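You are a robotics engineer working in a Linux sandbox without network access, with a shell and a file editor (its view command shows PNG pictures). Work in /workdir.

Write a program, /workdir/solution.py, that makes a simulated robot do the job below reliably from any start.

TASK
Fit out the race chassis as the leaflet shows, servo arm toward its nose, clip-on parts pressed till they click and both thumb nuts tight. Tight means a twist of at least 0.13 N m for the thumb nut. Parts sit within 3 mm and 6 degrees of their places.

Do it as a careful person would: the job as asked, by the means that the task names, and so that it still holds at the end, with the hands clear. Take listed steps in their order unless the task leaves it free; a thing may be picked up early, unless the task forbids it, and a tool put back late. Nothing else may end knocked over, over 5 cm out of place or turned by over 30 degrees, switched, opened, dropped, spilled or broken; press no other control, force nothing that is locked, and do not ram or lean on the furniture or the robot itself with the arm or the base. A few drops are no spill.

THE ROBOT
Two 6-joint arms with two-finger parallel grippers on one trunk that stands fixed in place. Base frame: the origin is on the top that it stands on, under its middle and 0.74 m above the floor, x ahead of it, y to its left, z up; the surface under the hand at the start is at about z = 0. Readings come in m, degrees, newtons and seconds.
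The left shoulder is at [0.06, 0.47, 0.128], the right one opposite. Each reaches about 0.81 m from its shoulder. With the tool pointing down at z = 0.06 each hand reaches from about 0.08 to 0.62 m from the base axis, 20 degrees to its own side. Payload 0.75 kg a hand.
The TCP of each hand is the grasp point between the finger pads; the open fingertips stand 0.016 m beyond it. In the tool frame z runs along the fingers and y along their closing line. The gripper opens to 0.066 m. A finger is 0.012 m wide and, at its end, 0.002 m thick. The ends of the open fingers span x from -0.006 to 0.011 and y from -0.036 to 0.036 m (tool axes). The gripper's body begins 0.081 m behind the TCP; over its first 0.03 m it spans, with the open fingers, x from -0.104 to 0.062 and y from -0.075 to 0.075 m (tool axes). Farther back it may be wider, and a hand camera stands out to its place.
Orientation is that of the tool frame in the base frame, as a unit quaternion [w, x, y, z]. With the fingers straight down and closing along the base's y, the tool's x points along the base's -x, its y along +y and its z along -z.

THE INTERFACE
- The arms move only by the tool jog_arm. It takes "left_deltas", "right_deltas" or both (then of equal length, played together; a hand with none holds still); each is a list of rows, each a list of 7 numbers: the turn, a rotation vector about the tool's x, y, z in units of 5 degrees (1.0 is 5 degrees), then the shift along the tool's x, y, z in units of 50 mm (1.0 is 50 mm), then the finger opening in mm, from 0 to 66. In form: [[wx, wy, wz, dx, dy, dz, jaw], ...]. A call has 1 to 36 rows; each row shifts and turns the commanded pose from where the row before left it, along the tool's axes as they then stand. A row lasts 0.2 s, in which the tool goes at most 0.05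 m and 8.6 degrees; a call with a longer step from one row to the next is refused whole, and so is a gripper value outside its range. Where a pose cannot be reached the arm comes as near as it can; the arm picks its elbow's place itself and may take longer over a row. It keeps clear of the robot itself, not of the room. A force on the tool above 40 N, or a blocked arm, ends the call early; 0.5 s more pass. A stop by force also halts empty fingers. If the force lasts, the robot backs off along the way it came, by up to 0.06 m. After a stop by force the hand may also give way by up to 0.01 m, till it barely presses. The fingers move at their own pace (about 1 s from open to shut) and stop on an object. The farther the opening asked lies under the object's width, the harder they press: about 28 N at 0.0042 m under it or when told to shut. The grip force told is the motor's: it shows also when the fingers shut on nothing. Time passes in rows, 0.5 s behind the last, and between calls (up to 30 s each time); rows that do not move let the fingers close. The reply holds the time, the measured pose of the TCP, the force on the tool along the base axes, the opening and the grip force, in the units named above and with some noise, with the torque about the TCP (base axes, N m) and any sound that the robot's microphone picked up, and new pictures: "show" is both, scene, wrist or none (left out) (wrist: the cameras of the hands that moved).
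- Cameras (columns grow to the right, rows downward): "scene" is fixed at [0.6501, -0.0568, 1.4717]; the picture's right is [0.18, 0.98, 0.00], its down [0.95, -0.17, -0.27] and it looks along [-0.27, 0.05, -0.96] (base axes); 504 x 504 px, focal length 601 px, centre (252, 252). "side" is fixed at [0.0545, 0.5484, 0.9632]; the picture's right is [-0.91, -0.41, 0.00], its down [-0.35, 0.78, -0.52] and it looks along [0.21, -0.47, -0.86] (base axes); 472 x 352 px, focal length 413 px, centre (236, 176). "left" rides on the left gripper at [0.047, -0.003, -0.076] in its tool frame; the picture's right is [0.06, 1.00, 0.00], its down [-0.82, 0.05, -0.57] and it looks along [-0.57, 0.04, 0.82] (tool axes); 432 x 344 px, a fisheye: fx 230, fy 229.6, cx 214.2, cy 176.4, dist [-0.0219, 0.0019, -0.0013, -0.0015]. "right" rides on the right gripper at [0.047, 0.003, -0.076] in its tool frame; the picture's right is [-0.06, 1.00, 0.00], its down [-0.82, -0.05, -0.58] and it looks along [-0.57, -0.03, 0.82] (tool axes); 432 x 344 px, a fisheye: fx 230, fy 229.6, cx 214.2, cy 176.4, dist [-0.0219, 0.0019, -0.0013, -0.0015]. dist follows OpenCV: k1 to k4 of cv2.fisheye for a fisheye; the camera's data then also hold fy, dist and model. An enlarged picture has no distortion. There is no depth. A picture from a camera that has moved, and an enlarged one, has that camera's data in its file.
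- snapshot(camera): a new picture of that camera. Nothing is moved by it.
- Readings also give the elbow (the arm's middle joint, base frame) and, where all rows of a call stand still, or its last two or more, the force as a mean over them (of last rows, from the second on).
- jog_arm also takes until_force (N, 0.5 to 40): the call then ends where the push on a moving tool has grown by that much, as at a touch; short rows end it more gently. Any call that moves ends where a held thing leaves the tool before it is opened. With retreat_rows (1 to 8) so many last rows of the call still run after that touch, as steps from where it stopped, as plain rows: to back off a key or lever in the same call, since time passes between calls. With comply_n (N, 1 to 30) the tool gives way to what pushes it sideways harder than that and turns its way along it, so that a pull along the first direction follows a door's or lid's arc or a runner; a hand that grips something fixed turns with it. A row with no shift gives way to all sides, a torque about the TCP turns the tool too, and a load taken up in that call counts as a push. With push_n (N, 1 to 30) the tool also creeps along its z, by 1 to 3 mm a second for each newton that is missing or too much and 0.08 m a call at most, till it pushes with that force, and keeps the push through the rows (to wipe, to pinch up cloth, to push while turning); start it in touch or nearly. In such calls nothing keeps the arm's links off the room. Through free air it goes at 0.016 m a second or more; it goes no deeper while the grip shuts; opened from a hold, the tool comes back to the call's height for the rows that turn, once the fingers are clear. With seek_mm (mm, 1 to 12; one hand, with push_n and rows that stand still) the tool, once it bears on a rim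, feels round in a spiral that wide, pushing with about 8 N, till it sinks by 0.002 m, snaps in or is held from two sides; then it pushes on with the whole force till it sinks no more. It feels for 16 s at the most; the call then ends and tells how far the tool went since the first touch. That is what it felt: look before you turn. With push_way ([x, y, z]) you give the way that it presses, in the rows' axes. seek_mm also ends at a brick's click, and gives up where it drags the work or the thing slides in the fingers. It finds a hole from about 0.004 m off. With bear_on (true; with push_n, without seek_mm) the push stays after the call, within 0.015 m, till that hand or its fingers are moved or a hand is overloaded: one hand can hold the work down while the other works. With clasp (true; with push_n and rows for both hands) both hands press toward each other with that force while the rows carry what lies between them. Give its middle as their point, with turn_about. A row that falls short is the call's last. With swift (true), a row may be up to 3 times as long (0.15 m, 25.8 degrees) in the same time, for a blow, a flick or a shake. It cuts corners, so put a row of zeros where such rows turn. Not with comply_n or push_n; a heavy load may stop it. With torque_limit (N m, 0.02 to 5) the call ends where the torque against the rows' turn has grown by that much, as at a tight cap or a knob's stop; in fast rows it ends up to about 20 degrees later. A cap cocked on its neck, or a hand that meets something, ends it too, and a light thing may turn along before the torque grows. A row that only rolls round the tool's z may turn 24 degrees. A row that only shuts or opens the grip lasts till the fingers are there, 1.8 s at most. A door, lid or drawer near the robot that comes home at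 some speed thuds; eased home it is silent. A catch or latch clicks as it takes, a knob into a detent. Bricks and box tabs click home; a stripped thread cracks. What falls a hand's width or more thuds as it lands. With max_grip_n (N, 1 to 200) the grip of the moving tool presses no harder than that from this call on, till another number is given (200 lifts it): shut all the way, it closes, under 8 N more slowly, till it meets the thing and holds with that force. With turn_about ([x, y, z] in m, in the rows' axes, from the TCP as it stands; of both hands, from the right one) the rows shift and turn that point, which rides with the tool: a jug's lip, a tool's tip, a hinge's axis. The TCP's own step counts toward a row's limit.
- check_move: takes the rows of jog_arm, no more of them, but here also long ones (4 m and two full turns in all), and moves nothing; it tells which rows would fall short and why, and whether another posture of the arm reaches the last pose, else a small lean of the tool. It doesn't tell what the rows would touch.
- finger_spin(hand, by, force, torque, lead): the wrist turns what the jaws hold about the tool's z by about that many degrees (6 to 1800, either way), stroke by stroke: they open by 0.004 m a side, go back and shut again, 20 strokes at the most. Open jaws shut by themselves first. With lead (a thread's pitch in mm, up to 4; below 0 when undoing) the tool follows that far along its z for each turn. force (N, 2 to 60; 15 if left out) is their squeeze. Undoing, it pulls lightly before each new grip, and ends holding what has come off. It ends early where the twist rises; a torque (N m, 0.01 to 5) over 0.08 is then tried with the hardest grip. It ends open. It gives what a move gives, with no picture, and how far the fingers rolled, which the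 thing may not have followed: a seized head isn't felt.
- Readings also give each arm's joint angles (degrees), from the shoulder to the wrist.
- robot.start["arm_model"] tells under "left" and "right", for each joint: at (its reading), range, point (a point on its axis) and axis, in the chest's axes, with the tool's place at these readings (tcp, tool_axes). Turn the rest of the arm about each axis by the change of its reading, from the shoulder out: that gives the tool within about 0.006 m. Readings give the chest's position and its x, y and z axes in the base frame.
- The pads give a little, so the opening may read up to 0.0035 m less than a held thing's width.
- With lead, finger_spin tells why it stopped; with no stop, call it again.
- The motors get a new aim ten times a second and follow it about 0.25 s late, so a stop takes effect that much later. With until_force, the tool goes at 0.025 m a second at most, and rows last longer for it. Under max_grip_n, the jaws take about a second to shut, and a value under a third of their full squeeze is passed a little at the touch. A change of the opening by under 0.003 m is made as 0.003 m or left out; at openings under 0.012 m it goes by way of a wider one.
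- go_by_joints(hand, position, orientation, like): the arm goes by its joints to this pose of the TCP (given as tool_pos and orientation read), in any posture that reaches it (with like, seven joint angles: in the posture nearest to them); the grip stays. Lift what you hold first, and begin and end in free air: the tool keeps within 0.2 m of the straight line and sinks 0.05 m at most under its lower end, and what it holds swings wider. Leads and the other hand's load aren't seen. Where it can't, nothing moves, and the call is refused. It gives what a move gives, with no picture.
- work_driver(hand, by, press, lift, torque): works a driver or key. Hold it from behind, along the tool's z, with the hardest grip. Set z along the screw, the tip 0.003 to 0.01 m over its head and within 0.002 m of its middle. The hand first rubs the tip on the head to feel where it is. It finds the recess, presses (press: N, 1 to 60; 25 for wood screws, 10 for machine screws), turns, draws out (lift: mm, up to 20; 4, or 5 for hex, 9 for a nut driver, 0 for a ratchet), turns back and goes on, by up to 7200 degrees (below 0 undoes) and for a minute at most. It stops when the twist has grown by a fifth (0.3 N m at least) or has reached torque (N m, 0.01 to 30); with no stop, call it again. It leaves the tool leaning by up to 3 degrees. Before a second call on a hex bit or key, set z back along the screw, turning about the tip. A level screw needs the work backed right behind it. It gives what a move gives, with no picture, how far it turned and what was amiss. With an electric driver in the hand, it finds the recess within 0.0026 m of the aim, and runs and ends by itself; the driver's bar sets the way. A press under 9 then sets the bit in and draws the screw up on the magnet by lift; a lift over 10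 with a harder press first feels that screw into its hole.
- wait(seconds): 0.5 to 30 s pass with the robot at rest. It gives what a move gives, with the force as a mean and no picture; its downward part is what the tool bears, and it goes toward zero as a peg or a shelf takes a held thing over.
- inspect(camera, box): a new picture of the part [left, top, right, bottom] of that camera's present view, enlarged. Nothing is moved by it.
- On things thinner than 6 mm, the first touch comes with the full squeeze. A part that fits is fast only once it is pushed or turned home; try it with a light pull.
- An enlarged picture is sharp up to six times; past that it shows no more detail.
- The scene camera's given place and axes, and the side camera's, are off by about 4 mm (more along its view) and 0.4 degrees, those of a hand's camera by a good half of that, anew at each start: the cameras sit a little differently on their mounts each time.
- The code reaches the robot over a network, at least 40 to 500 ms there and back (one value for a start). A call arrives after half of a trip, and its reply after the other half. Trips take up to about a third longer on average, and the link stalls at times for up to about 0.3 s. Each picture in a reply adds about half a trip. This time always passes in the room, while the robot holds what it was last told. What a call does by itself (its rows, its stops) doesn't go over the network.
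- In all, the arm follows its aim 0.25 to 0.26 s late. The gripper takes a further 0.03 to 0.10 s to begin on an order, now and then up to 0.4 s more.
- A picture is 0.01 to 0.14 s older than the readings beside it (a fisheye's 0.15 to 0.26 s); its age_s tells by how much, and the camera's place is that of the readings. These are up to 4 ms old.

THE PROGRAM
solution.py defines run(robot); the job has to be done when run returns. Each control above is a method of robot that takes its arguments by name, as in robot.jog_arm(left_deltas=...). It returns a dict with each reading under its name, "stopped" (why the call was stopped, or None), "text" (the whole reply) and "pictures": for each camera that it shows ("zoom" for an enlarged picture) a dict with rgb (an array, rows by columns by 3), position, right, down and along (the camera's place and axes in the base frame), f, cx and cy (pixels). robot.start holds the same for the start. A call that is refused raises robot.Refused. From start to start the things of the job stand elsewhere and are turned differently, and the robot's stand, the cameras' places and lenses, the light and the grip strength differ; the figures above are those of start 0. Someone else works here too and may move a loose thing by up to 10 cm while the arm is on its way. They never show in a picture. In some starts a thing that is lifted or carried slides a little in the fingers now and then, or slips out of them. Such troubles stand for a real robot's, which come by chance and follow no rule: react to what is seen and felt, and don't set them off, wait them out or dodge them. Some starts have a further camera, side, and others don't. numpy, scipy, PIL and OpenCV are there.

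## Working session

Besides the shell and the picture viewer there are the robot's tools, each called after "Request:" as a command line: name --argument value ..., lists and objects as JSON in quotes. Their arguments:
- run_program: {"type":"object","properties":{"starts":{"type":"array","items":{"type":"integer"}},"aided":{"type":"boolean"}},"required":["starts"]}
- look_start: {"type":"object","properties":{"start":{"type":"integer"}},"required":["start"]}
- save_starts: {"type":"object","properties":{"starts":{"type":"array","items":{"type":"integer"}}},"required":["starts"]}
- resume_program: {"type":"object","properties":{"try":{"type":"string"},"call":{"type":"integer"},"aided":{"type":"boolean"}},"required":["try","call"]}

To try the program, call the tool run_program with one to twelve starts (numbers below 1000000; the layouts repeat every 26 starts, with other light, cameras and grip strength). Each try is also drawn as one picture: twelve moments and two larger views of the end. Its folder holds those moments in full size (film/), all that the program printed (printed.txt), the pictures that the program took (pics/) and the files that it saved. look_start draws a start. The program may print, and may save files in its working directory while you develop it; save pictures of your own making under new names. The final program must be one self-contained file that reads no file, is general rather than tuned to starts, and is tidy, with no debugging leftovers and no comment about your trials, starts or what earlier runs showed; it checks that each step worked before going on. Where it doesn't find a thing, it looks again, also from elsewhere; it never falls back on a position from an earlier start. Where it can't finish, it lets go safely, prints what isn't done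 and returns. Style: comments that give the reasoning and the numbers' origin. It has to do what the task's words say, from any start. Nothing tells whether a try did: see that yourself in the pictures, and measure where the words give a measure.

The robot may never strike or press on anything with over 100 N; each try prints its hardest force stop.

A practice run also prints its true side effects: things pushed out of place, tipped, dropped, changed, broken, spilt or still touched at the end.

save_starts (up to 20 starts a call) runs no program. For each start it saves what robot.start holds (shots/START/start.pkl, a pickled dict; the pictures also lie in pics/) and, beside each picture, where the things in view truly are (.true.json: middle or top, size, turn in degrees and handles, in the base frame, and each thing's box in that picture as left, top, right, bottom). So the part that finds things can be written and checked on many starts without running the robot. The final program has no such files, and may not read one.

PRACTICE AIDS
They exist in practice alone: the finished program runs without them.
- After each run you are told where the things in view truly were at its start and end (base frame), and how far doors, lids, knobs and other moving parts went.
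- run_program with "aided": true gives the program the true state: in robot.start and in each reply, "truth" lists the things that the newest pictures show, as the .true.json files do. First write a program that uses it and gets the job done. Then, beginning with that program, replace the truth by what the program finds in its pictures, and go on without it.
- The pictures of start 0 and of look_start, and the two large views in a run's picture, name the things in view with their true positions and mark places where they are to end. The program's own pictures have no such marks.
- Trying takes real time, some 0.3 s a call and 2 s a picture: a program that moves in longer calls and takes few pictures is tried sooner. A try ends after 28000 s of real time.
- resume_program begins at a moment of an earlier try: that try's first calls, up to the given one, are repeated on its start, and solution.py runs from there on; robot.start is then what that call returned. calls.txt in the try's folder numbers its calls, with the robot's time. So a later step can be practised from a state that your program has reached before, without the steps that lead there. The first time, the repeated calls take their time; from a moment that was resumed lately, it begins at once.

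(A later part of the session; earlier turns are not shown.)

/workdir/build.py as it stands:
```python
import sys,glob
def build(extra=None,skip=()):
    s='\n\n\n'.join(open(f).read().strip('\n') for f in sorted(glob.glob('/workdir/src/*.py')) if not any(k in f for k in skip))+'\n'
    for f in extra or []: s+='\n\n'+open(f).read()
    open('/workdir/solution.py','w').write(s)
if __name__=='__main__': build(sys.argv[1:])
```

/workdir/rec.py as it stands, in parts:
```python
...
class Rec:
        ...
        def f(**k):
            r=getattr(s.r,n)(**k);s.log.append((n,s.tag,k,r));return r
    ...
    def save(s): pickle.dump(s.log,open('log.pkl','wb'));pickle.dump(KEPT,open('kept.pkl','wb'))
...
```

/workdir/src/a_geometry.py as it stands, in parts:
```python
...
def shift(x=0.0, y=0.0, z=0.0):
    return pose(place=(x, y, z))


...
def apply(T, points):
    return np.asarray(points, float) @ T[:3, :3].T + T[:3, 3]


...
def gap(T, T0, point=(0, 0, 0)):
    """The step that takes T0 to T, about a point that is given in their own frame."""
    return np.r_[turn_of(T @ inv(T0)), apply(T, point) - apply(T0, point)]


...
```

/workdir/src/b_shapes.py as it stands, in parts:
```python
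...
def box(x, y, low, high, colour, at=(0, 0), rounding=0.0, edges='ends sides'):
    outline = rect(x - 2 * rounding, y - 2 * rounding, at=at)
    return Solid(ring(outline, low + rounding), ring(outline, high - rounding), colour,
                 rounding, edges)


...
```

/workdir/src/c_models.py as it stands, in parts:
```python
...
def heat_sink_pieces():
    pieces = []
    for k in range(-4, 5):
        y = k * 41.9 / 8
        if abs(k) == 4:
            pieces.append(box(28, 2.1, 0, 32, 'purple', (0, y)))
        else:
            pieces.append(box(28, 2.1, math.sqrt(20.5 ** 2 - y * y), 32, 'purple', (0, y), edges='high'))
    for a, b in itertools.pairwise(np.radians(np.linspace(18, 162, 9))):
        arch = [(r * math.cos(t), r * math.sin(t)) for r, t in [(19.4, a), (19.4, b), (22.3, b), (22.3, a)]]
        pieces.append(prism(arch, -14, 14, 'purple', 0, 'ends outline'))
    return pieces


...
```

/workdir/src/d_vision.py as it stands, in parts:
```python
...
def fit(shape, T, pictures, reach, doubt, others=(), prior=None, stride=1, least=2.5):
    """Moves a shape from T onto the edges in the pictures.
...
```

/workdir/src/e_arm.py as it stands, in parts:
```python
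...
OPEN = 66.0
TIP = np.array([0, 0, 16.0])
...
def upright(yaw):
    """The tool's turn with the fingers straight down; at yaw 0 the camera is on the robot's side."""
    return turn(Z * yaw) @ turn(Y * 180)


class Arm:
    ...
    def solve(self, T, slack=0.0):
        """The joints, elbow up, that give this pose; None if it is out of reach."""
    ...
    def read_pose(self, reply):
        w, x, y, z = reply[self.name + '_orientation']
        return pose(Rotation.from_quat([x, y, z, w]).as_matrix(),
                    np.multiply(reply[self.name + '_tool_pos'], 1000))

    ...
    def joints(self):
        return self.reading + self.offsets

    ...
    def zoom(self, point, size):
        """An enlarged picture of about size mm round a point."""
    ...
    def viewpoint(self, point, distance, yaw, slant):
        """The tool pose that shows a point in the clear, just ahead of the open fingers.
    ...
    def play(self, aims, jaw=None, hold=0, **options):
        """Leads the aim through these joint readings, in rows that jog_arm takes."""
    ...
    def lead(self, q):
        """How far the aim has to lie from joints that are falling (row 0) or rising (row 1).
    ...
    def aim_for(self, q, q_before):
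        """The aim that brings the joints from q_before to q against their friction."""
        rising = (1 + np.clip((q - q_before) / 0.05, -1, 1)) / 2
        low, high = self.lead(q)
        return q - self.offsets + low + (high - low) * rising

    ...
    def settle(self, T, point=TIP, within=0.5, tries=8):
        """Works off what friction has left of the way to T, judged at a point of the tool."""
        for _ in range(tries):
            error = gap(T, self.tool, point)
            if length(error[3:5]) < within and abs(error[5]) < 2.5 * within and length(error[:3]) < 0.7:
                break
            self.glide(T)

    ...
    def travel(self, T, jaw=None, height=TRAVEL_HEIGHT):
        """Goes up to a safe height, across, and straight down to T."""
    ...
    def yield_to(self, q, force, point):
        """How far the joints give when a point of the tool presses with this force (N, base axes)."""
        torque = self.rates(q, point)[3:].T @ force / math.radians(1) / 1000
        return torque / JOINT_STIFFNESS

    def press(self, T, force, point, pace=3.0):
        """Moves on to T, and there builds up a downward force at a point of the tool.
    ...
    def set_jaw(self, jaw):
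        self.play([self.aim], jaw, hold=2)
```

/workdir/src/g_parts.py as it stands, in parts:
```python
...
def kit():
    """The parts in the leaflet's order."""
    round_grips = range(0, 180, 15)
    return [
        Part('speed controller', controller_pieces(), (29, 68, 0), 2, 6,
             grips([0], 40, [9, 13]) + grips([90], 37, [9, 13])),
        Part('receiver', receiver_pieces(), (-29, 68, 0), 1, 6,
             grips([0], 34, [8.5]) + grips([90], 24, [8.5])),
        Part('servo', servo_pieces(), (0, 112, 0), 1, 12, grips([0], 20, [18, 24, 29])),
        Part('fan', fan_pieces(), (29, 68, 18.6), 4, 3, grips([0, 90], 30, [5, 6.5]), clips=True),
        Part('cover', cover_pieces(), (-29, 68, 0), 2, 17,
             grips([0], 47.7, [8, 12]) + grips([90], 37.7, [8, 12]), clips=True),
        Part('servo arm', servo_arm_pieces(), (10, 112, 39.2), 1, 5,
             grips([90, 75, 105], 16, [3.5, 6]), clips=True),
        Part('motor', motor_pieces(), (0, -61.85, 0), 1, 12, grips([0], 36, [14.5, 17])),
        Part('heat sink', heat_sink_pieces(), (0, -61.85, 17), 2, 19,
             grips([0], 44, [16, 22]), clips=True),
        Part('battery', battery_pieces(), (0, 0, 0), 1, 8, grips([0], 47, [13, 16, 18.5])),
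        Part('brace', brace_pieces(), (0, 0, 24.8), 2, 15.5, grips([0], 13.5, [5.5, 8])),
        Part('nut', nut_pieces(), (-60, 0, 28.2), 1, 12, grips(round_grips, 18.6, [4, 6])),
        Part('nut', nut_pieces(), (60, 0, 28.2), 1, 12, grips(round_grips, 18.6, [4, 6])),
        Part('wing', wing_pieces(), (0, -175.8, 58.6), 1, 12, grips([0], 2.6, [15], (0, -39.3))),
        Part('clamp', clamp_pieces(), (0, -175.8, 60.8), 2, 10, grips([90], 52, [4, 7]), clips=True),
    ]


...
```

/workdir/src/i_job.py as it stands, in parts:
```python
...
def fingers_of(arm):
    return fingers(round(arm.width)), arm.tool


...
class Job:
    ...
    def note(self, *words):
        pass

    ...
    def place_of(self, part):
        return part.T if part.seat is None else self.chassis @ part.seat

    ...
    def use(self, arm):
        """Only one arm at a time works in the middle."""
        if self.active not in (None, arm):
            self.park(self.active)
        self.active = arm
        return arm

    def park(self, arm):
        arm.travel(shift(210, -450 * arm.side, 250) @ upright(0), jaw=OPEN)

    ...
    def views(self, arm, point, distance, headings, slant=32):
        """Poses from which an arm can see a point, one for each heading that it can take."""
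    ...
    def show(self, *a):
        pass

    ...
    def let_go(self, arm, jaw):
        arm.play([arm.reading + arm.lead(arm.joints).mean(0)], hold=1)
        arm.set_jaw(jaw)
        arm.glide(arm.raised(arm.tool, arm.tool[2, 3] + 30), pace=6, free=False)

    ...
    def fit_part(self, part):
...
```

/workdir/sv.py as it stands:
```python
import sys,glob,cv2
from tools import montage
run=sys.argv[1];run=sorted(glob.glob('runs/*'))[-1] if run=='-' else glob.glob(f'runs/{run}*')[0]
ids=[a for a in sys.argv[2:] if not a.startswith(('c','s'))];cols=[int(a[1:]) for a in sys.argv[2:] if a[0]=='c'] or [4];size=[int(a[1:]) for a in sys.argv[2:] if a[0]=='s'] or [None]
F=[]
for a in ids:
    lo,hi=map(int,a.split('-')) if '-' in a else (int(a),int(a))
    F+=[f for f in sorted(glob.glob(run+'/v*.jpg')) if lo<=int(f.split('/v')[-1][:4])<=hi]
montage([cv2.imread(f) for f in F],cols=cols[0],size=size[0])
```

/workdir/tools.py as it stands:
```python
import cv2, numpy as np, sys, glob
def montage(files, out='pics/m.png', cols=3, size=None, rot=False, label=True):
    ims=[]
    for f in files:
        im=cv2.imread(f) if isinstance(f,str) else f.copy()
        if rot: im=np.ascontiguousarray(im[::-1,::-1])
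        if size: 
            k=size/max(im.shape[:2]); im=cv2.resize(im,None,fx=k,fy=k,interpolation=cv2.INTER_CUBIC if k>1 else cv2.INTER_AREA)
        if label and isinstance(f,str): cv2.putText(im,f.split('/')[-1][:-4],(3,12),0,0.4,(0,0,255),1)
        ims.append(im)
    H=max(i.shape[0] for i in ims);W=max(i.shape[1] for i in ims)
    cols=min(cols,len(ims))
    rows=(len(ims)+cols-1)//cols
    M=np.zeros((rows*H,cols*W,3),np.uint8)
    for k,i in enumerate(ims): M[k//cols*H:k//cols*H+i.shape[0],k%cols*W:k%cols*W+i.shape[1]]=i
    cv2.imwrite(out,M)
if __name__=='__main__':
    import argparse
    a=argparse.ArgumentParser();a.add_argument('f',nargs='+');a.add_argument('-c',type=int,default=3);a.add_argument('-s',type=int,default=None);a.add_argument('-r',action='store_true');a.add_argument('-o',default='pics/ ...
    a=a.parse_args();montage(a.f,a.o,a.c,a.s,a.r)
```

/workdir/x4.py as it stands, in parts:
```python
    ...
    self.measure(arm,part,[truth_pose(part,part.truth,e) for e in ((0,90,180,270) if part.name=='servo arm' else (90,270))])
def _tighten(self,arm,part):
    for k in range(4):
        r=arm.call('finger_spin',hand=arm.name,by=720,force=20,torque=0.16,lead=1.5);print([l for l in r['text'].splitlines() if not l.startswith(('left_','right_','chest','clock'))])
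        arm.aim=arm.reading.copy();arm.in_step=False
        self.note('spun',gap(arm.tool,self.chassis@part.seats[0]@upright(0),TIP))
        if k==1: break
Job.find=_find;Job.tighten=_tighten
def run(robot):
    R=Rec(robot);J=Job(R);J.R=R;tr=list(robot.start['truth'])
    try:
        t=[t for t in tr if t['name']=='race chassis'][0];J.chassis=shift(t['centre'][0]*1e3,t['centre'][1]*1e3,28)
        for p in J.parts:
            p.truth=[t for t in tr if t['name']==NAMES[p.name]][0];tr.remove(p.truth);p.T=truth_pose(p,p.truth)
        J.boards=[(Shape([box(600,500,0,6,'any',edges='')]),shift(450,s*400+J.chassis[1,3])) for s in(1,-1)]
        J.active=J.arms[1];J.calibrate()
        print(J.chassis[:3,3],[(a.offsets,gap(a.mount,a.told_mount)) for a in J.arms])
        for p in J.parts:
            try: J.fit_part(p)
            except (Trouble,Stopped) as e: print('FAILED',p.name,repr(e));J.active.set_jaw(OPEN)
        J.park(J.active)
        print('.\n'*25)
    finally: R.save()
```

View /workdir/pics/m.png

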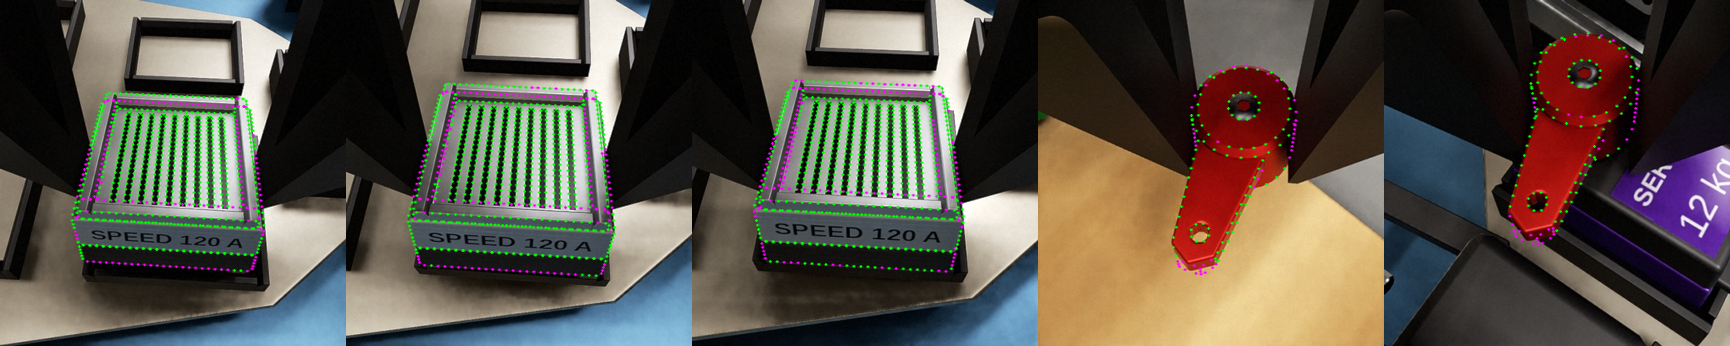

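Request:
run_program --starts '[18]' --aided true

```text
start 18: the program ran to its end; ended at 1350 s after 601 calls; force stops 0; side effects: none; picture: runs/018_start18/film.png
truly, at the start (base frame, m): steering servo middle [0.209, 0.362, 0.028], turned 81.0 degrees; radio receiver middle [0.209, 0.317, 0.014], turned -86.0 degrees; speed controller middle [0.336, 0.262, 0.017], turned -178.0 degrees; brushless motor middle [0.188, -0.375, 0.024], turned -90.0 degrees; race battery middle [0.202, -0.31, 0.019], turned -101.0 degrees; battery brace middle [0.449, -0.36, 0.014], turned 83.0 degrees; buggy wing middle [0.365, -0.292, 0.02], turned -90.0 degrees; servo arm middle [0.285, 0.266, 0.013], turned -151.0 degrees; receiver cover middle [0.288, 0.378, 0.016], turned 101.0 degrees; cooling fan middle [0.359, 0.371, 0.012], turned -161.0 degrees; heat sink middle [0.261, -0.422, 0.019], turned -123.0 degrees; thumb nut middle [0.461, 0.235, 0.013], turned 97.0 degrees; thumb nut middle [0.436, 0.32, 0.013], turned -119.0 degrees; wing clamp middle [0.22, 0.265, 0.013], turned 52.0 degrees; race chassis middle [0.325, -0.015, 0.052], turned -90.0 degrees; set-up jig middle [0.325, -0.004, 0.007], turned -90.0 degrees
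truly, at the end (base frame, m): steering servo middle [0.324, 0.098, 0.05], turned -90.0 degrees; radio receiver middle [0.295, 0.054, 0.036], turned -90.0 degrees; speed controller middle [0.353, 0.055, 0.039], turned -90.0 degrees; brushless motor middle [0.318, -0.076, 0.046], turned -90.0 degrees; race battery middle [0.324, -0.014, 0.041], turned -90.0 degrees; battery brace middle [0.323, -0.013, 0.061], turned 90.0 degrees; buggy wing middle [0.324, -0.202, 0.101], turned -90.0 degrees; servo arm middle [0.334, 0.106, 0.074], turned -90.0 degrees; receiver cover middle [0.295, 0.054, 0.039], turned 90.0 degrees; cooling fan middle [0.353, 0.055, 0.053], turned -90.0 degrees; heat sink middle [0.324, -0.076, 0.055], turned 91.0 degrees; thumb nut middle [0.264, -0.014, 0.068], turned -161.0 degrees; thumb nut middle [0.384, -0.014, 0.068], turned -140.0 degrees; wing clamp middle [0.324, -0.19, 0.097], turned 90.0 degrees; sensor plug middle [0.234, 0.485, 0.006], turned 90.0 degrees; sensor plug middle [0.234, 0.527, 0.006], turned 90.0 degrees
wing [np.float64(0.72), np.float64(0.47)] [-0.6  -0.03  0.3  -0.33  1.97  0.71]
[510] plan wing right seat 0.0 lean 0.0 tip [  0.  -39.3  15. ] w 2.6 x [-1.  0. -0.]
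[513] hover 0.75 [ 0.88 -0.3  -0.35  0.08 -0.35  0.47]
[518] at grasp [ 0.1  -0.13 -0.02 -0.23 -0.12  0.7 ]
[519] width 1.8 2.6 32.5
[521] in hand 0.71 [ 0.64 -0.55  0.07  0.05 -0.03 -0.65]
[525] in hand 0.73 [ 0.43  0.06 -0.07 -0.07 -0.18 -0.26]
[526] chassis 0.69 321.64 [ 0.14 -0.02 -0.15 -1.01  0.21  0.12]
[528] over seat [ 0.05  0.15 -0.06 -0.16 -0.03 16.23]
[529] in hand 0.74 [ 0.1   0.02 -0.01  0.01 -0.02  0.02]
[530] chassis 0.7 284.11 [ 0.03 -0.03 -0.07  0.49 -0.34 -0.03]
[534] over seat [-0.02 -0.08 -0.18 -0.05  0.16 13.54]
[535] pressed 2 [-0.11 -0.02  0.29  0.31 -0.19  1.04] [ 3.4  4.  12.6] 
[536] pressed 6 [-0.28 -0.17  0.39  0.41 -0.39  0.71] [ 1.1  2.9 12.3] 
[537] pressed 10 [-0.32 -0.23  0.52  0.34 -0.64  0.46] [ 3.4  6.4 18. ] 
[538] in hand 0.76 [-2.79 -0.35  0.22 -0.1   0.22 -1.18]
[539] chassis 0.69 282.81 [ 0.02 -0.02  0.02 -0.42 -0.07 -0.02]
[539] seated [ 2.45 -0.57  0.27  0.98  0.27  2.34]
[549] measure clamp [np.float64(0.79), np.float64(0.79)] [ 0.38 -0.48 -0.05  0.63  1.93  0.13]
[549] plan clamp left stage 0.4 lean 0.0 tip [0. 0. 4.] w 52.0 x [ 0.  1. -0.]
[553] hover 0.89 [ 0.42 -0.36  0.    0.29 -0.18 -1.33]
[555] at grasp [-0.25 -0.08 -0.05 -0.02  0.08  0.96]
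[556] width 51.2 52.0 32.7
[558] in hand 0.84 [ 0.05 -0.12  0.01 -0.14  0.13 -0.31]
[562] in hand 0.81 [-0.11  1.06 -0.13 -0.14 -0.12  0.38]
[567] plan clamp right seat 0.4 lean 0.0 tip [0. 0. 7.] w 52.0 x [0. 1. 0.]
[572] hover 0.89 [-0.56 -0.34 -0.2   0.25 -1.2   0.3 ]
[576] at grasp [-0.13 -0.11 -0.29  0.24 -0.16 -0.07]
[577] width 51.2 52.0 32.8
[579] in hand 0.81 [ 0.07 -0.13 -0.02 -0.16  0.03  0.04]
[584] in hand 0.86 [-0.07 -0.59  0.07  0.06 -0.07 -0.03]
[585] chassis 0.58 216.93 [-0.01  0.03  0.29  1.14 -1.11 -0.9 ]
[587] over seat [ 0.09  0.05  0.16 -0.48  0.13 14.98]
[588] in hand 0.85 [-0.03  0.   -0.02  0.01  0.01 -0.  ]
[589] chassis 0.59 204.93 [ 0.02  0.    0.16 -0.35  0.31 -0.6 ]
[592] over seat [ 0.07  0.13  0.15 -0.11 -0.05 11.69]
[593] pressed 2 [0.27 0.02 0.1  0.23 1.02 2.5 ] [-0.5  0.9 11.5] 
[594] pressed 6 [ 0.15 -0.15  0.09 -0.31  1.24  1.47] [ 4.1  5.9 15.1] snap
[595] in hand 0.84 [-0.12  0.04 -0.05  0.02  0.08 -0.02]
[596] chassis 0.54 204.93 [ 0.06 -0.01  0.    0.17 -0.24 -0.43]
[596] seated [ 0.13 -0.27  0.13 -0.38  1.5   1.92]
.
.
.
.
.
.
.
.
.
.
.
.
.
.
.
.
.
.
.
.
.
.
.
.
.
```

```bash
cd /workdir; cat $(ls -d runs/* | tail -1)/printed.txt | grep -v "cal \|^\.$\|at grasp\|chassis" | sed 's/np.float64//g' | cut -c1-420 | awk '/measure motor/{f=1} f||/seated|snap|FAIL|plan/'
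```

```text
[42] plan speed controller left seat 0.3 lean 0.0 tip [0. 0. 9.] w 40.0 x [ 1.   -0.    0.01]
[74] seated [-0.32  0.14 -0.37 -0.28  0.2   1.09]
[83] plan receiver left seat 0.68 lean 0.0 tip [0.  0.  8.5] w 24.0 x [-0.  1. -0.]
[111] seated [ 1.65 -0.05 -0.27 -0.05  0.64  0.68]
[120] plan servo left seat 0.4 lean 0.0 tip [ 0.  0. 24.] w 20.0 x [1. 0. 0.]
[150] seated [ 0.12  0.66 -0.44 -2.42  0.35 -3.1 ]
[159] plan fan left seat 0.43 lean 0.0 tip [0.  0.  6.5] w 30.0 x [ 1. -0.  0.]
[181] pressed 10 [-0.18 -0.13 -0.26  0.22  0.12  0.28] [ 6.2 -6.2 17.6] snap
[183] seated [-0.14 -0.9  -0.36  0.61 -0.15  0.88]
[192] plan cover left seat 0.1 lean 5.0 tip [0. 0. 8.] w 37.7 x [-0.01  1.    0.09]
[223] pressed 10 [-0.37  0.19  0.05 -0.27  0.07  0.8 ] [ 5.5 -8.1 19.4] snap
[225] seated [ 0.87  0.56  0.23 -0.48  0.44  1.56]
[234] plan servo arm left seat 0.17 lean 0.0 tip [0.  0.  3.5] w 16.0 x [-0.26 -0.97  0.01]
[258] pressed 14 [-0.22  0.11 -0.22 -0.64 -0.19 -0.55] [ 5.6 -6.3 20.9] snap
[260] seated [-0.48  0.19 -0.34 -0.65 -0.21 -0.42]
[270] measure motor [(0.64), (0.33)] [-2.91  0.66 -0.21  0.55  1.19 -1.9 ]
[270] plan motor right seat 1.47 lean 0.0 tip [ 0.   0.  14.5] w 36.0 x [1. 0. 0.]
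[274] hover 0.79 [-0.23 -1.82  0.16  0.39  0.13 -0.12]
[278] width 35.2 36.0 33.1
[280] in hand 0.77 [ 0.04 -0.2   0.17 -0.5  -0.01 -0.46]
[284] in hand 0.79 [-0.14  0.07 -0.04  0.05  0.02 -0.1 ]
[292] over seat [ 0.11  0.03 -0.   -0.15  0.31 16.89]
[293] in hand 0.79 [-0.21  0.02 -0.03  0.01  0.02 -0.05]
[298] over seat [-0.11 -0.03 -0.06  0.15 -0.2  13.89]
[299] pressed 2 [-0.   -0.19  0.15 -0.34 -0.5  -0.74] [ 4.1  6.5 11.2] 
[300] pressed 6 [ 0.04 -0.24  0.16 -0.31 -0.38 -0.63] [-2.7 -4.2  7.4] 
[301] pressed 10 [-0.03 -0.19  0.22 -0.35 -0.52 -0.64] [ 1.8  2.  15.2] 
[302] in hand 0.77 [ 0.03  0.53  0.1   0.02 -0.04  0.05]
[303] seated [ 0.09 -0.67  0.15 -0.08 -0.03 -0.56]
[313] measure heat sink [(0.67), (0.67)] [ 5.91 -3.86  0.31 -0.45  1.5   1.7 ]
[313] plan heat sink right seat 0.07 lean 0.0 tip [ 0.  0. 16.] w 44.0 x [1. 0. 0.]
[317] hover 0.71 [ 0.98 -0.95 -0.06  0.35  0.79 -1.86]
[321] width 42.8 44.0 32.7
[323] in hand 0.7 [-0.13 -0.06  0.22 -0.35 -0.   -0.21]
[328] in hand 0.61 [-0.06 -0.22  0.01 -0.11  0.02 -0.02]
[330] over seat [-0.03  0.07 -0.18 -0.21  0.2  23.98]
[331] in hand 0.62 [ 0.01  0.    0.01 -0.    0.    0.01]
[333] over seat [ 0.03 -0.06 -0.23 -0.31  0.32 20.3 ]
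[334] pressed 2 [-0.31  0.09  0.18 -0.22 -0.57 -3.31] [-0.1  1.1  2.4] 
[335] pressed 6 [-0.16  0.08  0.25 -0.38 -0.58 -5.2 ] [ 5.8  7.2 10. ] 
[336] pressed 10 [-0.17  0.07  0.37 -0.49 -0.69 -5.31] [ 8.3 11.9 12.7] 
[337] pressed 14 [-0.05  0.03  0.35 -0.45 -0.83 -5.31] [ 9.7 13.6 16.2] 
[338] pressed 18 [-0.04  0.06  0.44 -0.46 -0.82 -5.3 ] [ 2.3  1.4 15.9] 
[339] pressed 22 [-0.21  0.14  0.4  -0.53 -1.01 -5.41] [ 6.3  7.7 19.5] 
[340] in hand 0.68 [-0.02  0.13 -0.03  0.08 -0.02 -0.03]
[341] seated [-0.23 -0.02  0.53  0.02 -0.05 -5.84]
[351] measure battery [(0.69), (0.65)] [-1.16  0.58 -0.48  0.12  1.54 -1.05]
[351] plan battery right seat 4.5 lean 0.0 tip [ 0.   0.  18.5] w 47.0 x [1. 0. 0.]
[355] hover 0.88 [ 1.21  0.04 -0.15 -0.31 -0.15 -1.65]
[360] width 46.4 47.0 32.5
[362] in hand 0.87 [ 0.28  0.25 -0.11 -0.28 -0.03 -0.18]
[366] in hand 0.86 [-0.07  0.1  -0.03  0.11  0.06 -0.14]
[371] over seat [-0.    0.05 -0.04  0.03 -0.11 13.09]
[372] in hand 0.86 [-0.07 -0.04 -0.01 -0.   -0.02 -0.02]
[377] over seat [-0.06 -0.06 -0.02 -0.08 -0.21  8.94]
[378] pressed 2 [ 0.   -0.1   0.04 -0.08 -0.5   0.53] [2.2 2.  2.3] 
[379] pressed 6 [ 0.02 -0.1   0.15 -0.15 -0.39 -1.17] [5.  7.9 7.8] 
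[380] pressed 10 [ 0.03 -0.09  0.15 -0.15 -0.38 -1.17] [-1.6 -3.3 10.2] 
[381] in hand 0.86 [ 0.01 -0.79  0.02 -0.06 -0.   -0.1 ]
[382] seated [ 0.09  0.76  0.09 -0.63 -0.52 -1.14]
[392] measure brace [(0.78), (0.78)] [ 0.34 -0.18 -0.56 -0.07  2.5   2.43]
[392] plan brace right seat 0.0 lean 0.0 tip [0.  0.  5.5] w 13.5 x [-1.    0.   -0.01]
[396] hover 0.72 [-0.05 -0.61 -0.   -0.05  0.14 -0.68]
[399] width 12.8 13.5 32.8
[401] in hand 0.71 [-1.45  0.99  0.32 -0.64 -0.05  0.32]
[405] in hand 0.7 [-0.65 -0.95 -0.09  0.6  -0.05  0.61]
[407] over seat [ 0.08 -0.18  0.08 -0.21  0.21 21.68]
[408] in hand 0.72 [-0.71 -0.05 -0.01  0.04 -0.07  0.  ]
[410] over seat [ 0.11  0.06 -0.23 -0.09 -0.15 17.44]
[411] pressed 2 [ 0.16  0.07  0.34 -0.46 -0.2   0.04] [-2.  -4.   6.5] 
[412] pressed 6 [ 0.12  0.09  0.23 -0.27  0.07 -0.05] [-1.7 -3.8  8.5] 
[413] pressed 10 [ 0.39  0.11  0.19 -0.27  0.18 -0.14] [ 0.2  0.4 15.5] 
[414] in hand 0.77 [-0.63 -0.59 -0.08 -0.01 -0.05 -0.28]
[415] seated [ 0.97 -0.48  0.29 -0.68  0.01 -0.08]
[425] measure nut [(0.52), (0.52)] [ 0.03 -1.06 -2.49 -0.27  1.23  1.53]
[425] plan nut left seat 0.0 lean 0.0 tip [0. 0. 4.] w 18.6 x [-1.  0. -0.]
[429] hover 0.57 [ 0.12 -0.33 -0.02 -0.03 -0.05  0.2 ]
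[435] width 17.8 18.6 33.1
[437] in hand 0.44 [-0.27 -1.15  0.02 -0.68  0.06 -0.43]
[441] in hand 0.43 [ 0.27 -0.2  -0.01  0.   -0.07 -0.09]
[447] over seat [-0.05 -0.02  0.18  0.31  0.14 16.76]
[448] in hand 0.43 [-0.2   0.21  0.05  0.1   0.02 -0.14]
[452] over seat [ 0.17  0.11 -0.08  0.16  0.19 13.05]
[453] pressed 2 [-0.36 -0.09 -0.01  0.39 -0.01  6.95] [ 4.5 -7.1 18.6] 
[454] pressed 5 [-0.51 -0.26 -0.04  0.46 -0.08  6.96] [ 4.6 -9.9 19.2] 
[455] in hand 0.4 [-0.25 -1.93 -0.01 -0.   -0.03 -0.13]
[456] seated [-0.3  -2.21  0.08  0.57 -0.28  6.96]
['fingers rolled: 244.0', 'strokes: 5', 'stopped: the arm has no room for the strokes']
[457] spun [  1.58   0.5  115.97   0.13  -0.11  28.93]
['fingers rolled: 13.0', 'strokes: 3', 'stopped: the arm has no room for the strokes']
[458] spun [  1.86   0.17 134.69  -0.61   0.73  31.82]
[468] measure nut [(0.55), (0.55)] [-0.56 -1.01  1.66  0.25  1.78  1.44]
[468] plan nut left seat 0.13 lean -5.0 tip [0. 0. 4.] w 18.6 x [-0.7   0.7  -0.09]
[472] hover 0.52 [ 1.51  0.71  0.06  0.64 -0.12  0.27]
[476] width 17.4 18.6 33.2
[478] in hand 0.33 [-0.05 -0.84 -0.06 -0.19  0.06  1.25]
[482] in hand 0.38 [ 0.17  0.61 -0.11  0.48 -0.11 -0.44]
[486] over seat [ 0.24 -0.04  0.27 -0.4   0.14 16.46]
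[487] in hand 0.38 [-0.39 -0.66  0.03 -0.21  0.11  0.27]
[492] over seat [-0.03  0.04 -0.15  0.15 -0.36 13.67]
[493] pressed 2 [-0.32 -0.35 -0.25 -0.13 -0.18  5.99] [ 1.8 -5.   8.1] 
[494] pressed 5 [-0.33 -0.39 -0.26 -0.11 -0.18  6.  ] [ 10.2 -13.7  14.2] 
[495] in hand 0.39 [-0.37 -1.39 -0.02 -0.08 -0.02 -0.06]
[496] seated [-1.07 -1.62 -0.17 -0.09 -0.1   6.12]
['fingers rolled: 163.0', 'strokes: 5', 'stopped: the arm has no room for the strokes']
[497] spun [ -3.83   1.6  128.79  -1.15   0.95  26.01]
['fingers rolled: 73.0', 'strokes: 4', 'stopped: the arm has no room for the strokes']
[498] spun [ -4.08   2.13 147.89  -0.89   0.45  26.74]
[510] measure wing [(0.72), (0.47)] [-0.6  -0.03  0.3  -0.33  1.97  0.71]
[510] plan wing right seat 0.0 lean 0.0 tip [  0.  -39.3  15. ] w 2.6 x [-1.  0. -0.]
[513] hover 0.75 [ 0.88 -0.3  -0.35  0.08 -0.35  0.47]
[519] width 1.8 2.6 32.5
[521] in hand 0.71 [ 0.64 -0.55  0.07  0.05 -0.03 -0.65]
[525] in hand 0.73 [ 0.43  0.06 -0.07 -0.07 -0.18 -0.26]
[528] over seat [ 0.05  0.15 -0.06 -0.16 -0.03 16.23]
[529] in hand 0.74 [ 0.1   0.02 -0.01  0.01 -0.02  0.02]
[534] over seat [-0.02 -0.08 -0.18 -0.05  0.16 13.54]
[535] pressed 2 [-0.11 -0.02  0.29  0.31 -0.19  1.04] [ 3.4  4.  12.6] 
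[536] pressed 6 [-0.28 -0.17  0.39  0.41 -0.39  0.71] [ 1.1  2.9 12.3] 
[537] pressed 10 [-0.32 -0.23  0.52  0.34 -0.64  0.46] [ 3.4  6.4 18. ] 
[538] in hand 0.76 [-2.79 -0.35  0.22 -0.1   0.22 -1.18]
[539] seated [ 2.45 -0.57  0.27  0.98  0.27  2.34]
[549] measure clamp [(0.79), (0.79)] [ 0.38 -0.48 -0.05  0.63  1.93  0.13]
[549] plan clamp left stage 0.4 lean 0.0 tip [0. 0. 4.] w 52.0 x [ 0.  1. -0.]
[553] hover 0.89 [ 0.42 -0.36  0.    0.29 -0.18 -1.33]
[556] width 51.2 52.0 32.7
[558] in hand 0.84 [ 0.05 -0.12  0.01 -0.14  0.13 -0.31]
[562] in hand 0.81 [-0.11  1.06 -0.13 -0.14 -0.12  0.38]
[567] plan clamp right seat 0.4 lean 0.0 tip [0. 0. 7.] w 52.0 x [0. 1. 0.]
[572] hover 0.89 [-0.56 -0.34 -0.2   0.25 -1.2   0.3 ]
[577] width 51.2 52.0 32.8
[579] in hand 0.81 [ 0.07 -0.13 -0.02 -0.16  0.03  0.04]
[584] in hand 0.86 [-0.07 -0.59  0.07  0.06 -0.07 -0.03]
[587] over seat [ 0.09  0.05  0.16 -0.48  0.13 14.98]
[588] in hand 0.85 [-0.03  0.   -0.02  0.01  0.01 -0.  ]
[592] over seat [ 0.07  0.13  0.15 -0.11 -0.05 11.69]
[593] pressed 2 [0.27 0.02 0.1  0.23 1.02 2.5 ] [-0.5  0.9 11.5] 
[594] pressed 6 [ 0.15 -0.15  0.09 -0.31  1.24  1.47] [ 4.1  5.9 15.1] snap
[595] in hand 0.84 [-0.12  0.04 -0.05  0.02  0.08 -0.02]
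[596] seated [ 0.13 -0.27  0.13 -0.38  1.5   1.92]
```

```bash
cd /workdir
python sv.py - 312 313 323 331 340 341 424 437 455 538 595 596; python -c "
import cv2
im=cv2.imread('runs/018_start18/film.png');print(im.shape)"
```

```text
(1000, 1280, 3)
```

View /workdir/pics/m.png

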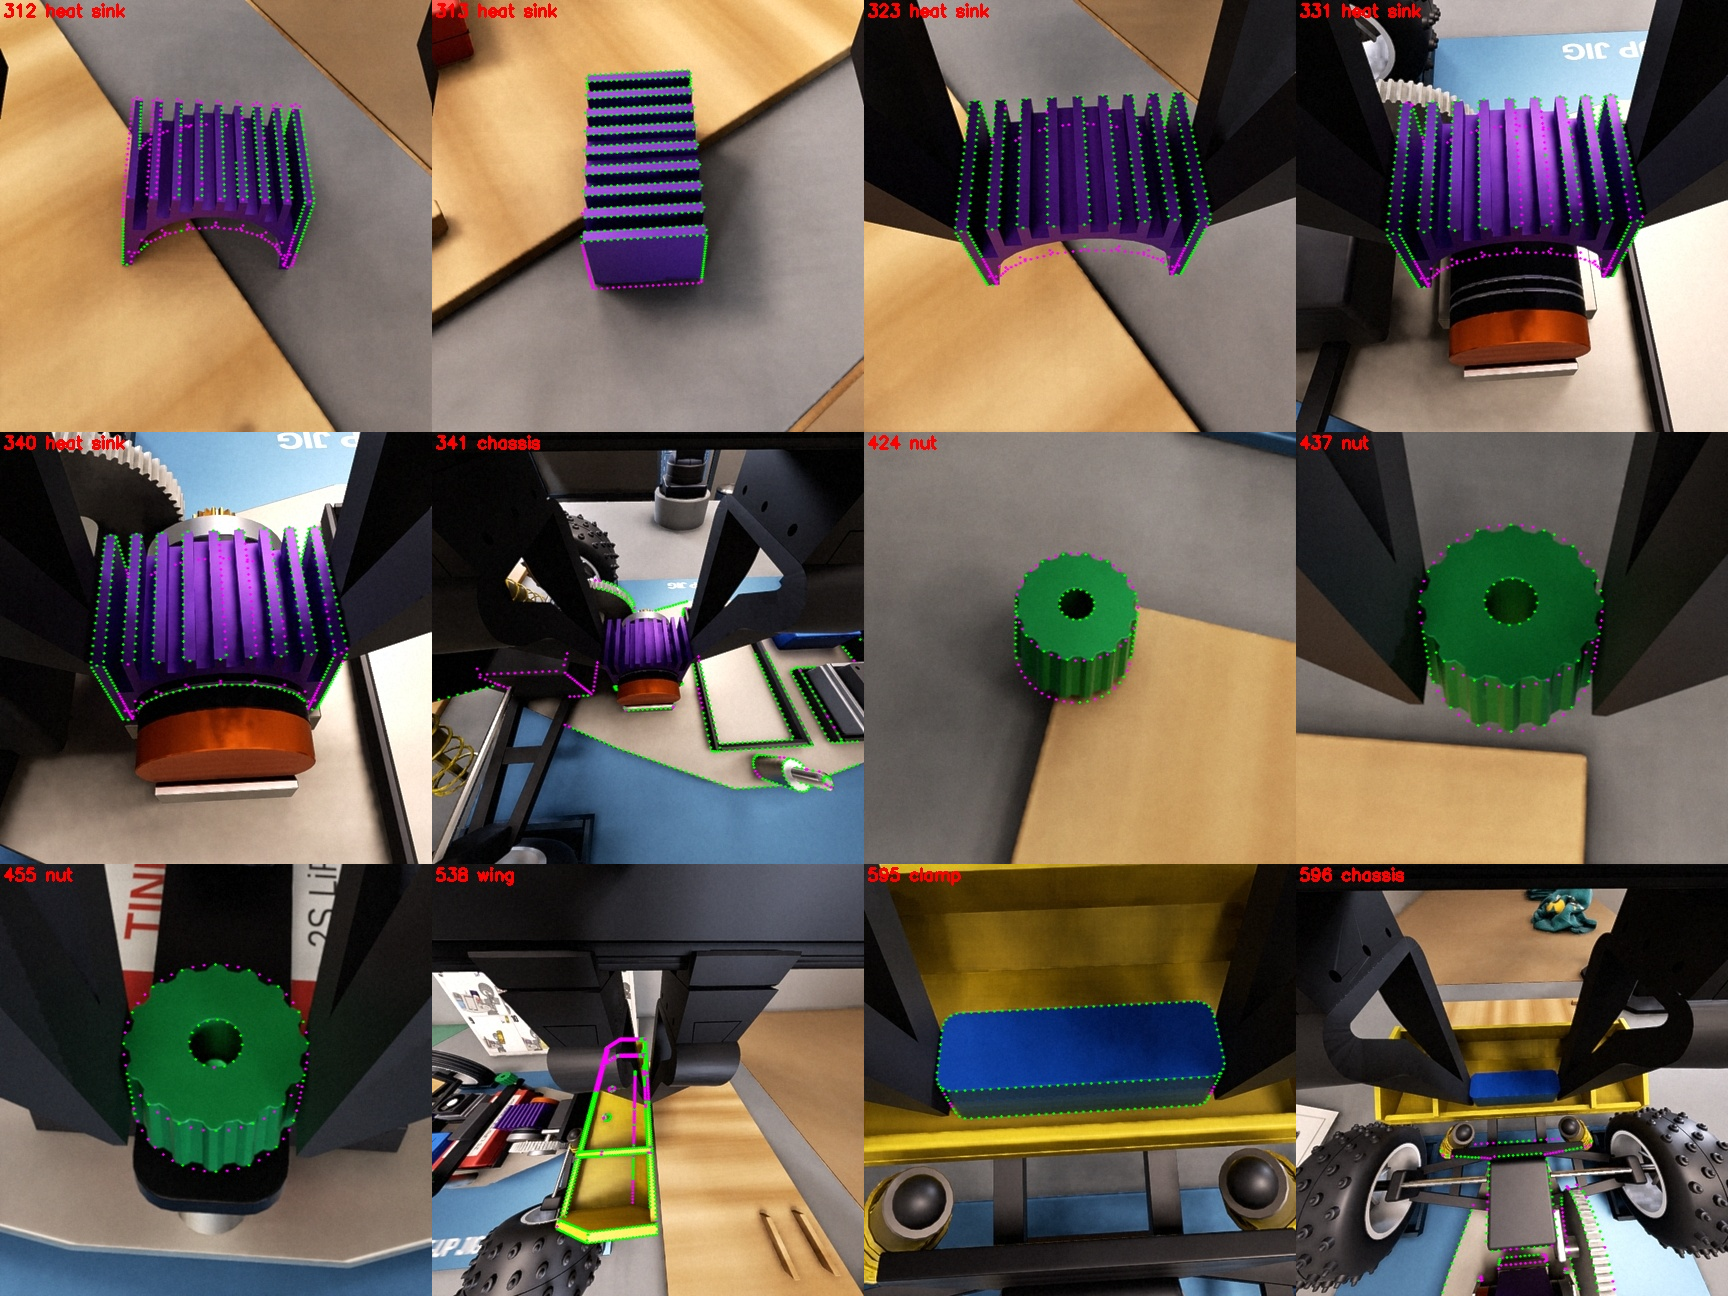

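View /workdir/runs/018_start18/film.png

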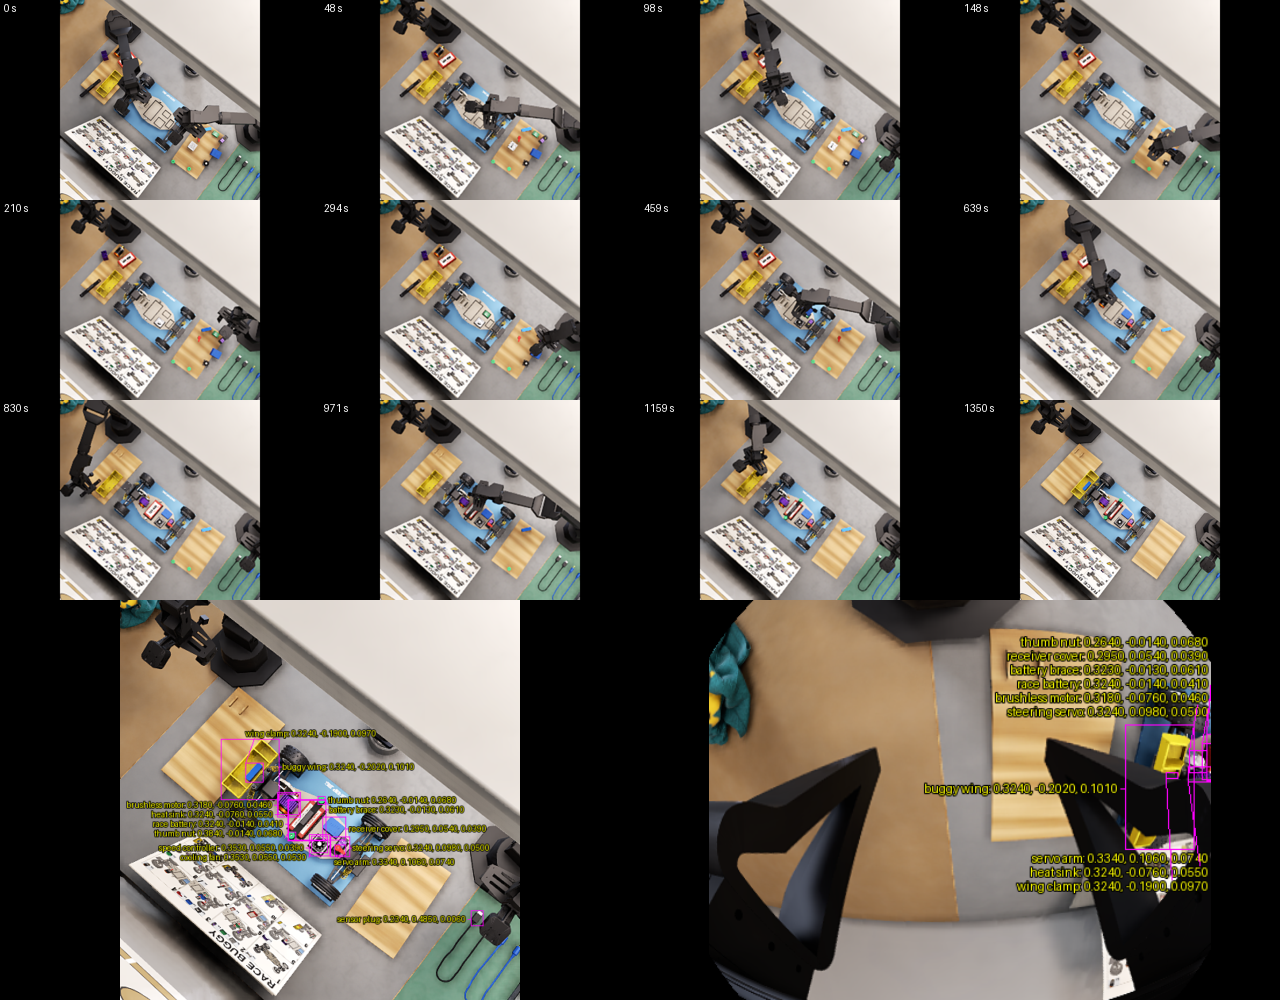

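```bash
cd /workdir; python - <<'E'
s=open('src/c_models.py').read()
s=s.replace("pieces.append(box(28, 2.1, math.sqrt(20.5 ** 2 - y * y), 32,","pieces.append(box(28, 2.1, 7 + math.sqrt(20 ** 2 - y * y), 32,")
s=s.replace("np.linspace(18, 162, 9)","np.linspace(0, 180, 11)").replace("arch = [(r * math.cos(t), r * math.sin(t)) for r, t in [(19.4, a), (19.4, b), (22.3, b), (22.3, a)]]","arch = [(r * math.cos(t), 7 + r * math.sin(t)) for r, t in [(18.6, a), (18.6, b), (21, b), (21, a)]]")
open('src/c_models.py','w').write(s)
s=open('src/g_parts.py').read().replace("(0, -61.85, 17), 2, 19","(0, -61.85, 11), 2, 22")
open('src/g_parts.py','w').write(s)
s=open('x4.py').read()
a=s.index("def _tighten");b=s.index("Job.find=")
s=s[:a]+'''def _tighten(self,arm,part):
    def tq(): return float(np.dot(arm.reply[arm.name+'_ft_torque'],arm.read_pose(arm.reply)[:3,2]))
    stud=self.chassis@part.seats[0];total=0;q0=arm.joints.copy();top=0.3 if part.seats[0][0,3]<0 else 0.9
    for k in range(14):
        z=apply(arm.tool,TIP)[2]
        arm.play([arm.reading+arm.lead(arm.joints).mean(0)],jaw=27,hold=2)
        q=arm.joints.copy();q[5]=-160*arm.side
        a=arm.aim.copy();a[5]=q[5];arm.play([a],hold=1)
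        T=arm.tool;T=shift(*(stud[:2,3]-apply(T,TIP)[:2]),0)@T;arm.settle(T)
        pic=arm.zoom(apply(T,TIP),45);f=fit(part.shape,shift(*(apply(T,TIP)-(0,0,4)-stud[:3,3]))@stud,[pic],25,(1,1,1,1,1,3),[fingers_of(arm)]);self.show([pic],part,f.T)
        arm.set_jaw(0);out=[]
        for c in range(10):
            q=arm.joints.copy();q[5]+=30*arm.side
            a=arm.aim_for(q,self_up(arm))+arm.yield_to(q,-Z*2,TIP);a[5]=q[5]-arm.offsets[5];arm.play([a]);total+=30;out.append(tq())
            if abs(out[-1])>0.1: break
        self.note('stroke',total,gap(f.T,stud)[3:],apply(arm.tool,TIP)-stud[:3,3],np.array(out),arm.width,arm.heard)
        if abs(out[-1])>0.1:
            a[5]=arm.reading[5];arm.play([a]);r0=arm.reading[5]
            for c in range(30):
                a=a.copy();a[5]+=arm.side*1.0;arm.play([a]);print('   ',c,round(arm.reading[5]-r0,2),round(a[5]-arm.reading[5],2),round(tq(),3),arm.heard)
                if abs(tq())>top: break
            break
def self_up(arm): return arm.solve(shift(z=4)@arm.tool,slack=20)
'''+s[b:]
a=s.index("        for p in J.parts:\n            try")
s=s[:a]+'''        for p in [J.parts[k] for k in (6,7)]: J.fit_part(p)
        a=J.active;P=apply(J.chassis,(0,-61.85,30))
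        def side():
            for T in J.views(a,P,200,(0,),62):
                a.travel(T);pic=a.zoom(P,70);J.show([pic],p,J.place_of(p))
        side()
        T=J.chassis@shift(0,-61.85,43)@upright(90)@shift(*-TIP);a.travel(shift(z=8)@T,jaw=10);a.settle(shift(z=3)@T);a.heard=''
        try:
            for F in(10,20,26,30,34,38): a.press(T,F,TIP);print(F,gap(a.tool,T,TIP),a.reply[a.name+'_contact_force'],a.heard)
        except Stopped as e: print(e,a.heard)
        J.let_go(a,OPEN);side()
        for p in [J.parts[k] for k in (9,10,11)]: J.fit_part(p)
        a=J.use(J.arms[1])
        for y in(-190,-100):
            P=np.array([585.,y,50]);T=a.viewpoint(P,260,20,55);a.travel(T);pic=a.zoom(P,150);cv2.imwrite(f'v9{-y}.jpg',pic.rgb[::-1,::-1,::-1])
        J.park(J.active)
        print('.\\n'*25)
    finally: R.save()
'''
open('x5.py','w').write(s)
E
python build.py rec.py x5.py
```

```text
(no output)
```

Request:
run_program --starts '[18]' --aided true

```text
start 18: the program crashed; ended at 130 s after 47 calls; force stops 0; side effects: none; picture: runs/019_start18/film.png
truly, at the start (base frame, m): steering servo middle [0.209, 0.362, 0.028], turned 81.0 degrees; radio receiver middle [0.209, 0.317, 0.014], turned -86.0 degrees; speed controller middle [0.336, 0.262, 0.017], turned -178.0 degrees; brushless motor middle [0.188, -0.375, 0.024], turned -90.0 degrees; race battery middle [0.202, -0.31, 0.019], turned -101.0 degrees; battery brace middle [0.449, -0.36, 0.014], turned 83.0 degrees; buggy wing middle [0.365, -0.292, 0.02], turned -90.0 degrees; servo arm middle [0.285, 0.266, 0.013], turned -151.0 degrees; receiver cover middle [0.288, 0.378, 0.016], turned 101.0 degrees; cooling fan middle [0.359, 0.371, 0.012], turned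 -161.0 degrees; heat sink middle [0.261, -0.422, 0.019], turned -123.0 degrees; thumb nut middle [0.461, 0.235, 0.013], turned 97.0 degrees; thumb nut middle [0.436, 0.32, 0.013], turned -119.0 degrees; wing clamp middle [0.22, 0.265, 0.013], turned 52.0 degrees; race chassis middle [0.325, -0.015, 0.052], turned -90.0 degrees; set-up jig middle [0.325, -0.004, 0.007], turned -90.0 degrees
truly, at the end (base frame, m): steering servo middle [0.209, 0.362, 0.028], turned 81.0 degrees; radio receiver middle [0.209, 0.317, 0.014], turned -86.0 degrees; speed controller middle [0.336, 0.262, 0.017], turned -178.0 degrees; brushless motor middle [0.188, -0.375, 0.024], turned -90.0 degrees; race battery middle [0.202, -0.31, 0.019], turned -101.0 degrees; battery brace middle [0.449, -0.36, 0.014], turned 83.0 degrees; buggy wing middle [0.365, -0.292, 0.02], turned -90.0 degrees; servo arm middle [0.285, 0.266, 0.013], turned -151.0 degrees; receiver cover middle [0.288, 0.378, 0.016], turned 101.0 degrees; cooling fan middle [0.359, 0.371, 0.012], turned -161.0 degrees; heat sink middle [0.261, -0.422, 0.019], turned -123.0 degrees; thumb nut middle [0.461, 0.235, 0.013], turned 97.0 degrees; thumb nut middle [0.436, 0.32, 0.013], turned -119.0 degrees; wing clamp middle [0.22, 0.265, 0.013], turned 52.0 degrees; motor parts board middle [0.311, -0.328, 0.008], turned -90.0 degrees; sensor plug middle [0.234, 0.485, 0.006], turned 90.0 degrees
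[5] cal left 0.66 0.03
[7] cal left 0.78 0.34
[9] cal left 0.71 0.63
[11] cal left 0.76 0.4
[13] cal left 0.7 0.6
[15] cal left 0.66 0.68
[17] cal left 0.72 0.34
[19] cal left 0.69 0.86
[22] cal right 0.73 0.19
[24] cal right 0.79 0.17
[26] cal right 0.71 0.41
[28] cal right 0.73 0.32
[30] cal right 0.7 0.44
[32] cal right 0.62 0.33
[34] cal right 0.73 0.28
[36] cal right 0.71 0.46
[325.39 -12.16  28.16] [(array([ 0.52, -0.24,  0.04, -1.71, -0.15, -2.61]), array([ 0.1 ,  0.23,  0.02, -0.77, -0.65,  1.26])), (array([-0.95, -0.42, -0.3 ,  3.01,  0.42, -5.83]), array([-0.08,  0.06,  0.  , -2.52, -3.1 ,  0.02]))]
[41] measure motor [np.float64(0.64), np.float64(0.32)] [ 3.74  1.   -0.21  0.46  1.46 -0.64]
[41] plan motor right seat 1.48 lean 0.0 tip [ 0.   0.  14.5] w 36.0 x [-1.    0.   -0.01]
[45] hover 0.81 [ 0.05 -1.82  0.26  0.92  0.58 -1.97]
Traceback (most recent call last):
  File "solution.py", line 1437, in run
    for p in [J.parts[k] for k in (6,7)]: J.fit_part(p)
                                          ~~~~~~~~~~^^^
  File "solution.py", line 1358, in fit_part
    held = self.pick(part, move)
  File "solution.py", line 1300, in pick
    arm.glide(tool @ shift(z=-1), pace=4)
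    ~~~~~~~~~^^^^^^^^^^^^^^^^^^^^^^^^^^^^
  File "solution.py", line 855, in glide
    self.follow(self.line(T, pace=pace), jaw, hold, free)
    ~~~~~~~~~~~^^^^^^^^^^^^^^^^^^^^^^^^^^^^^^^^^^^^^^^^^^
  File "solution.py", line 838, in follow
    self.play(aims[:-1] + [aims[-1] + (0, 0, 0, 0, 0, 1.2), aims[-1]], jaw, hold)
    ~~~~~~~~~^^^^^^^^^^^^^^^^^^^^^^^^^^^^^^^^^^^^^^^^^^^^^^^^^^^^^^^^^^^^^^^^^^^^
  File "solution.py", line 807, in play
    raise Stopped(reply['stopped'] or 'out of reach')
<run_path>.Stopped: out of reach
```

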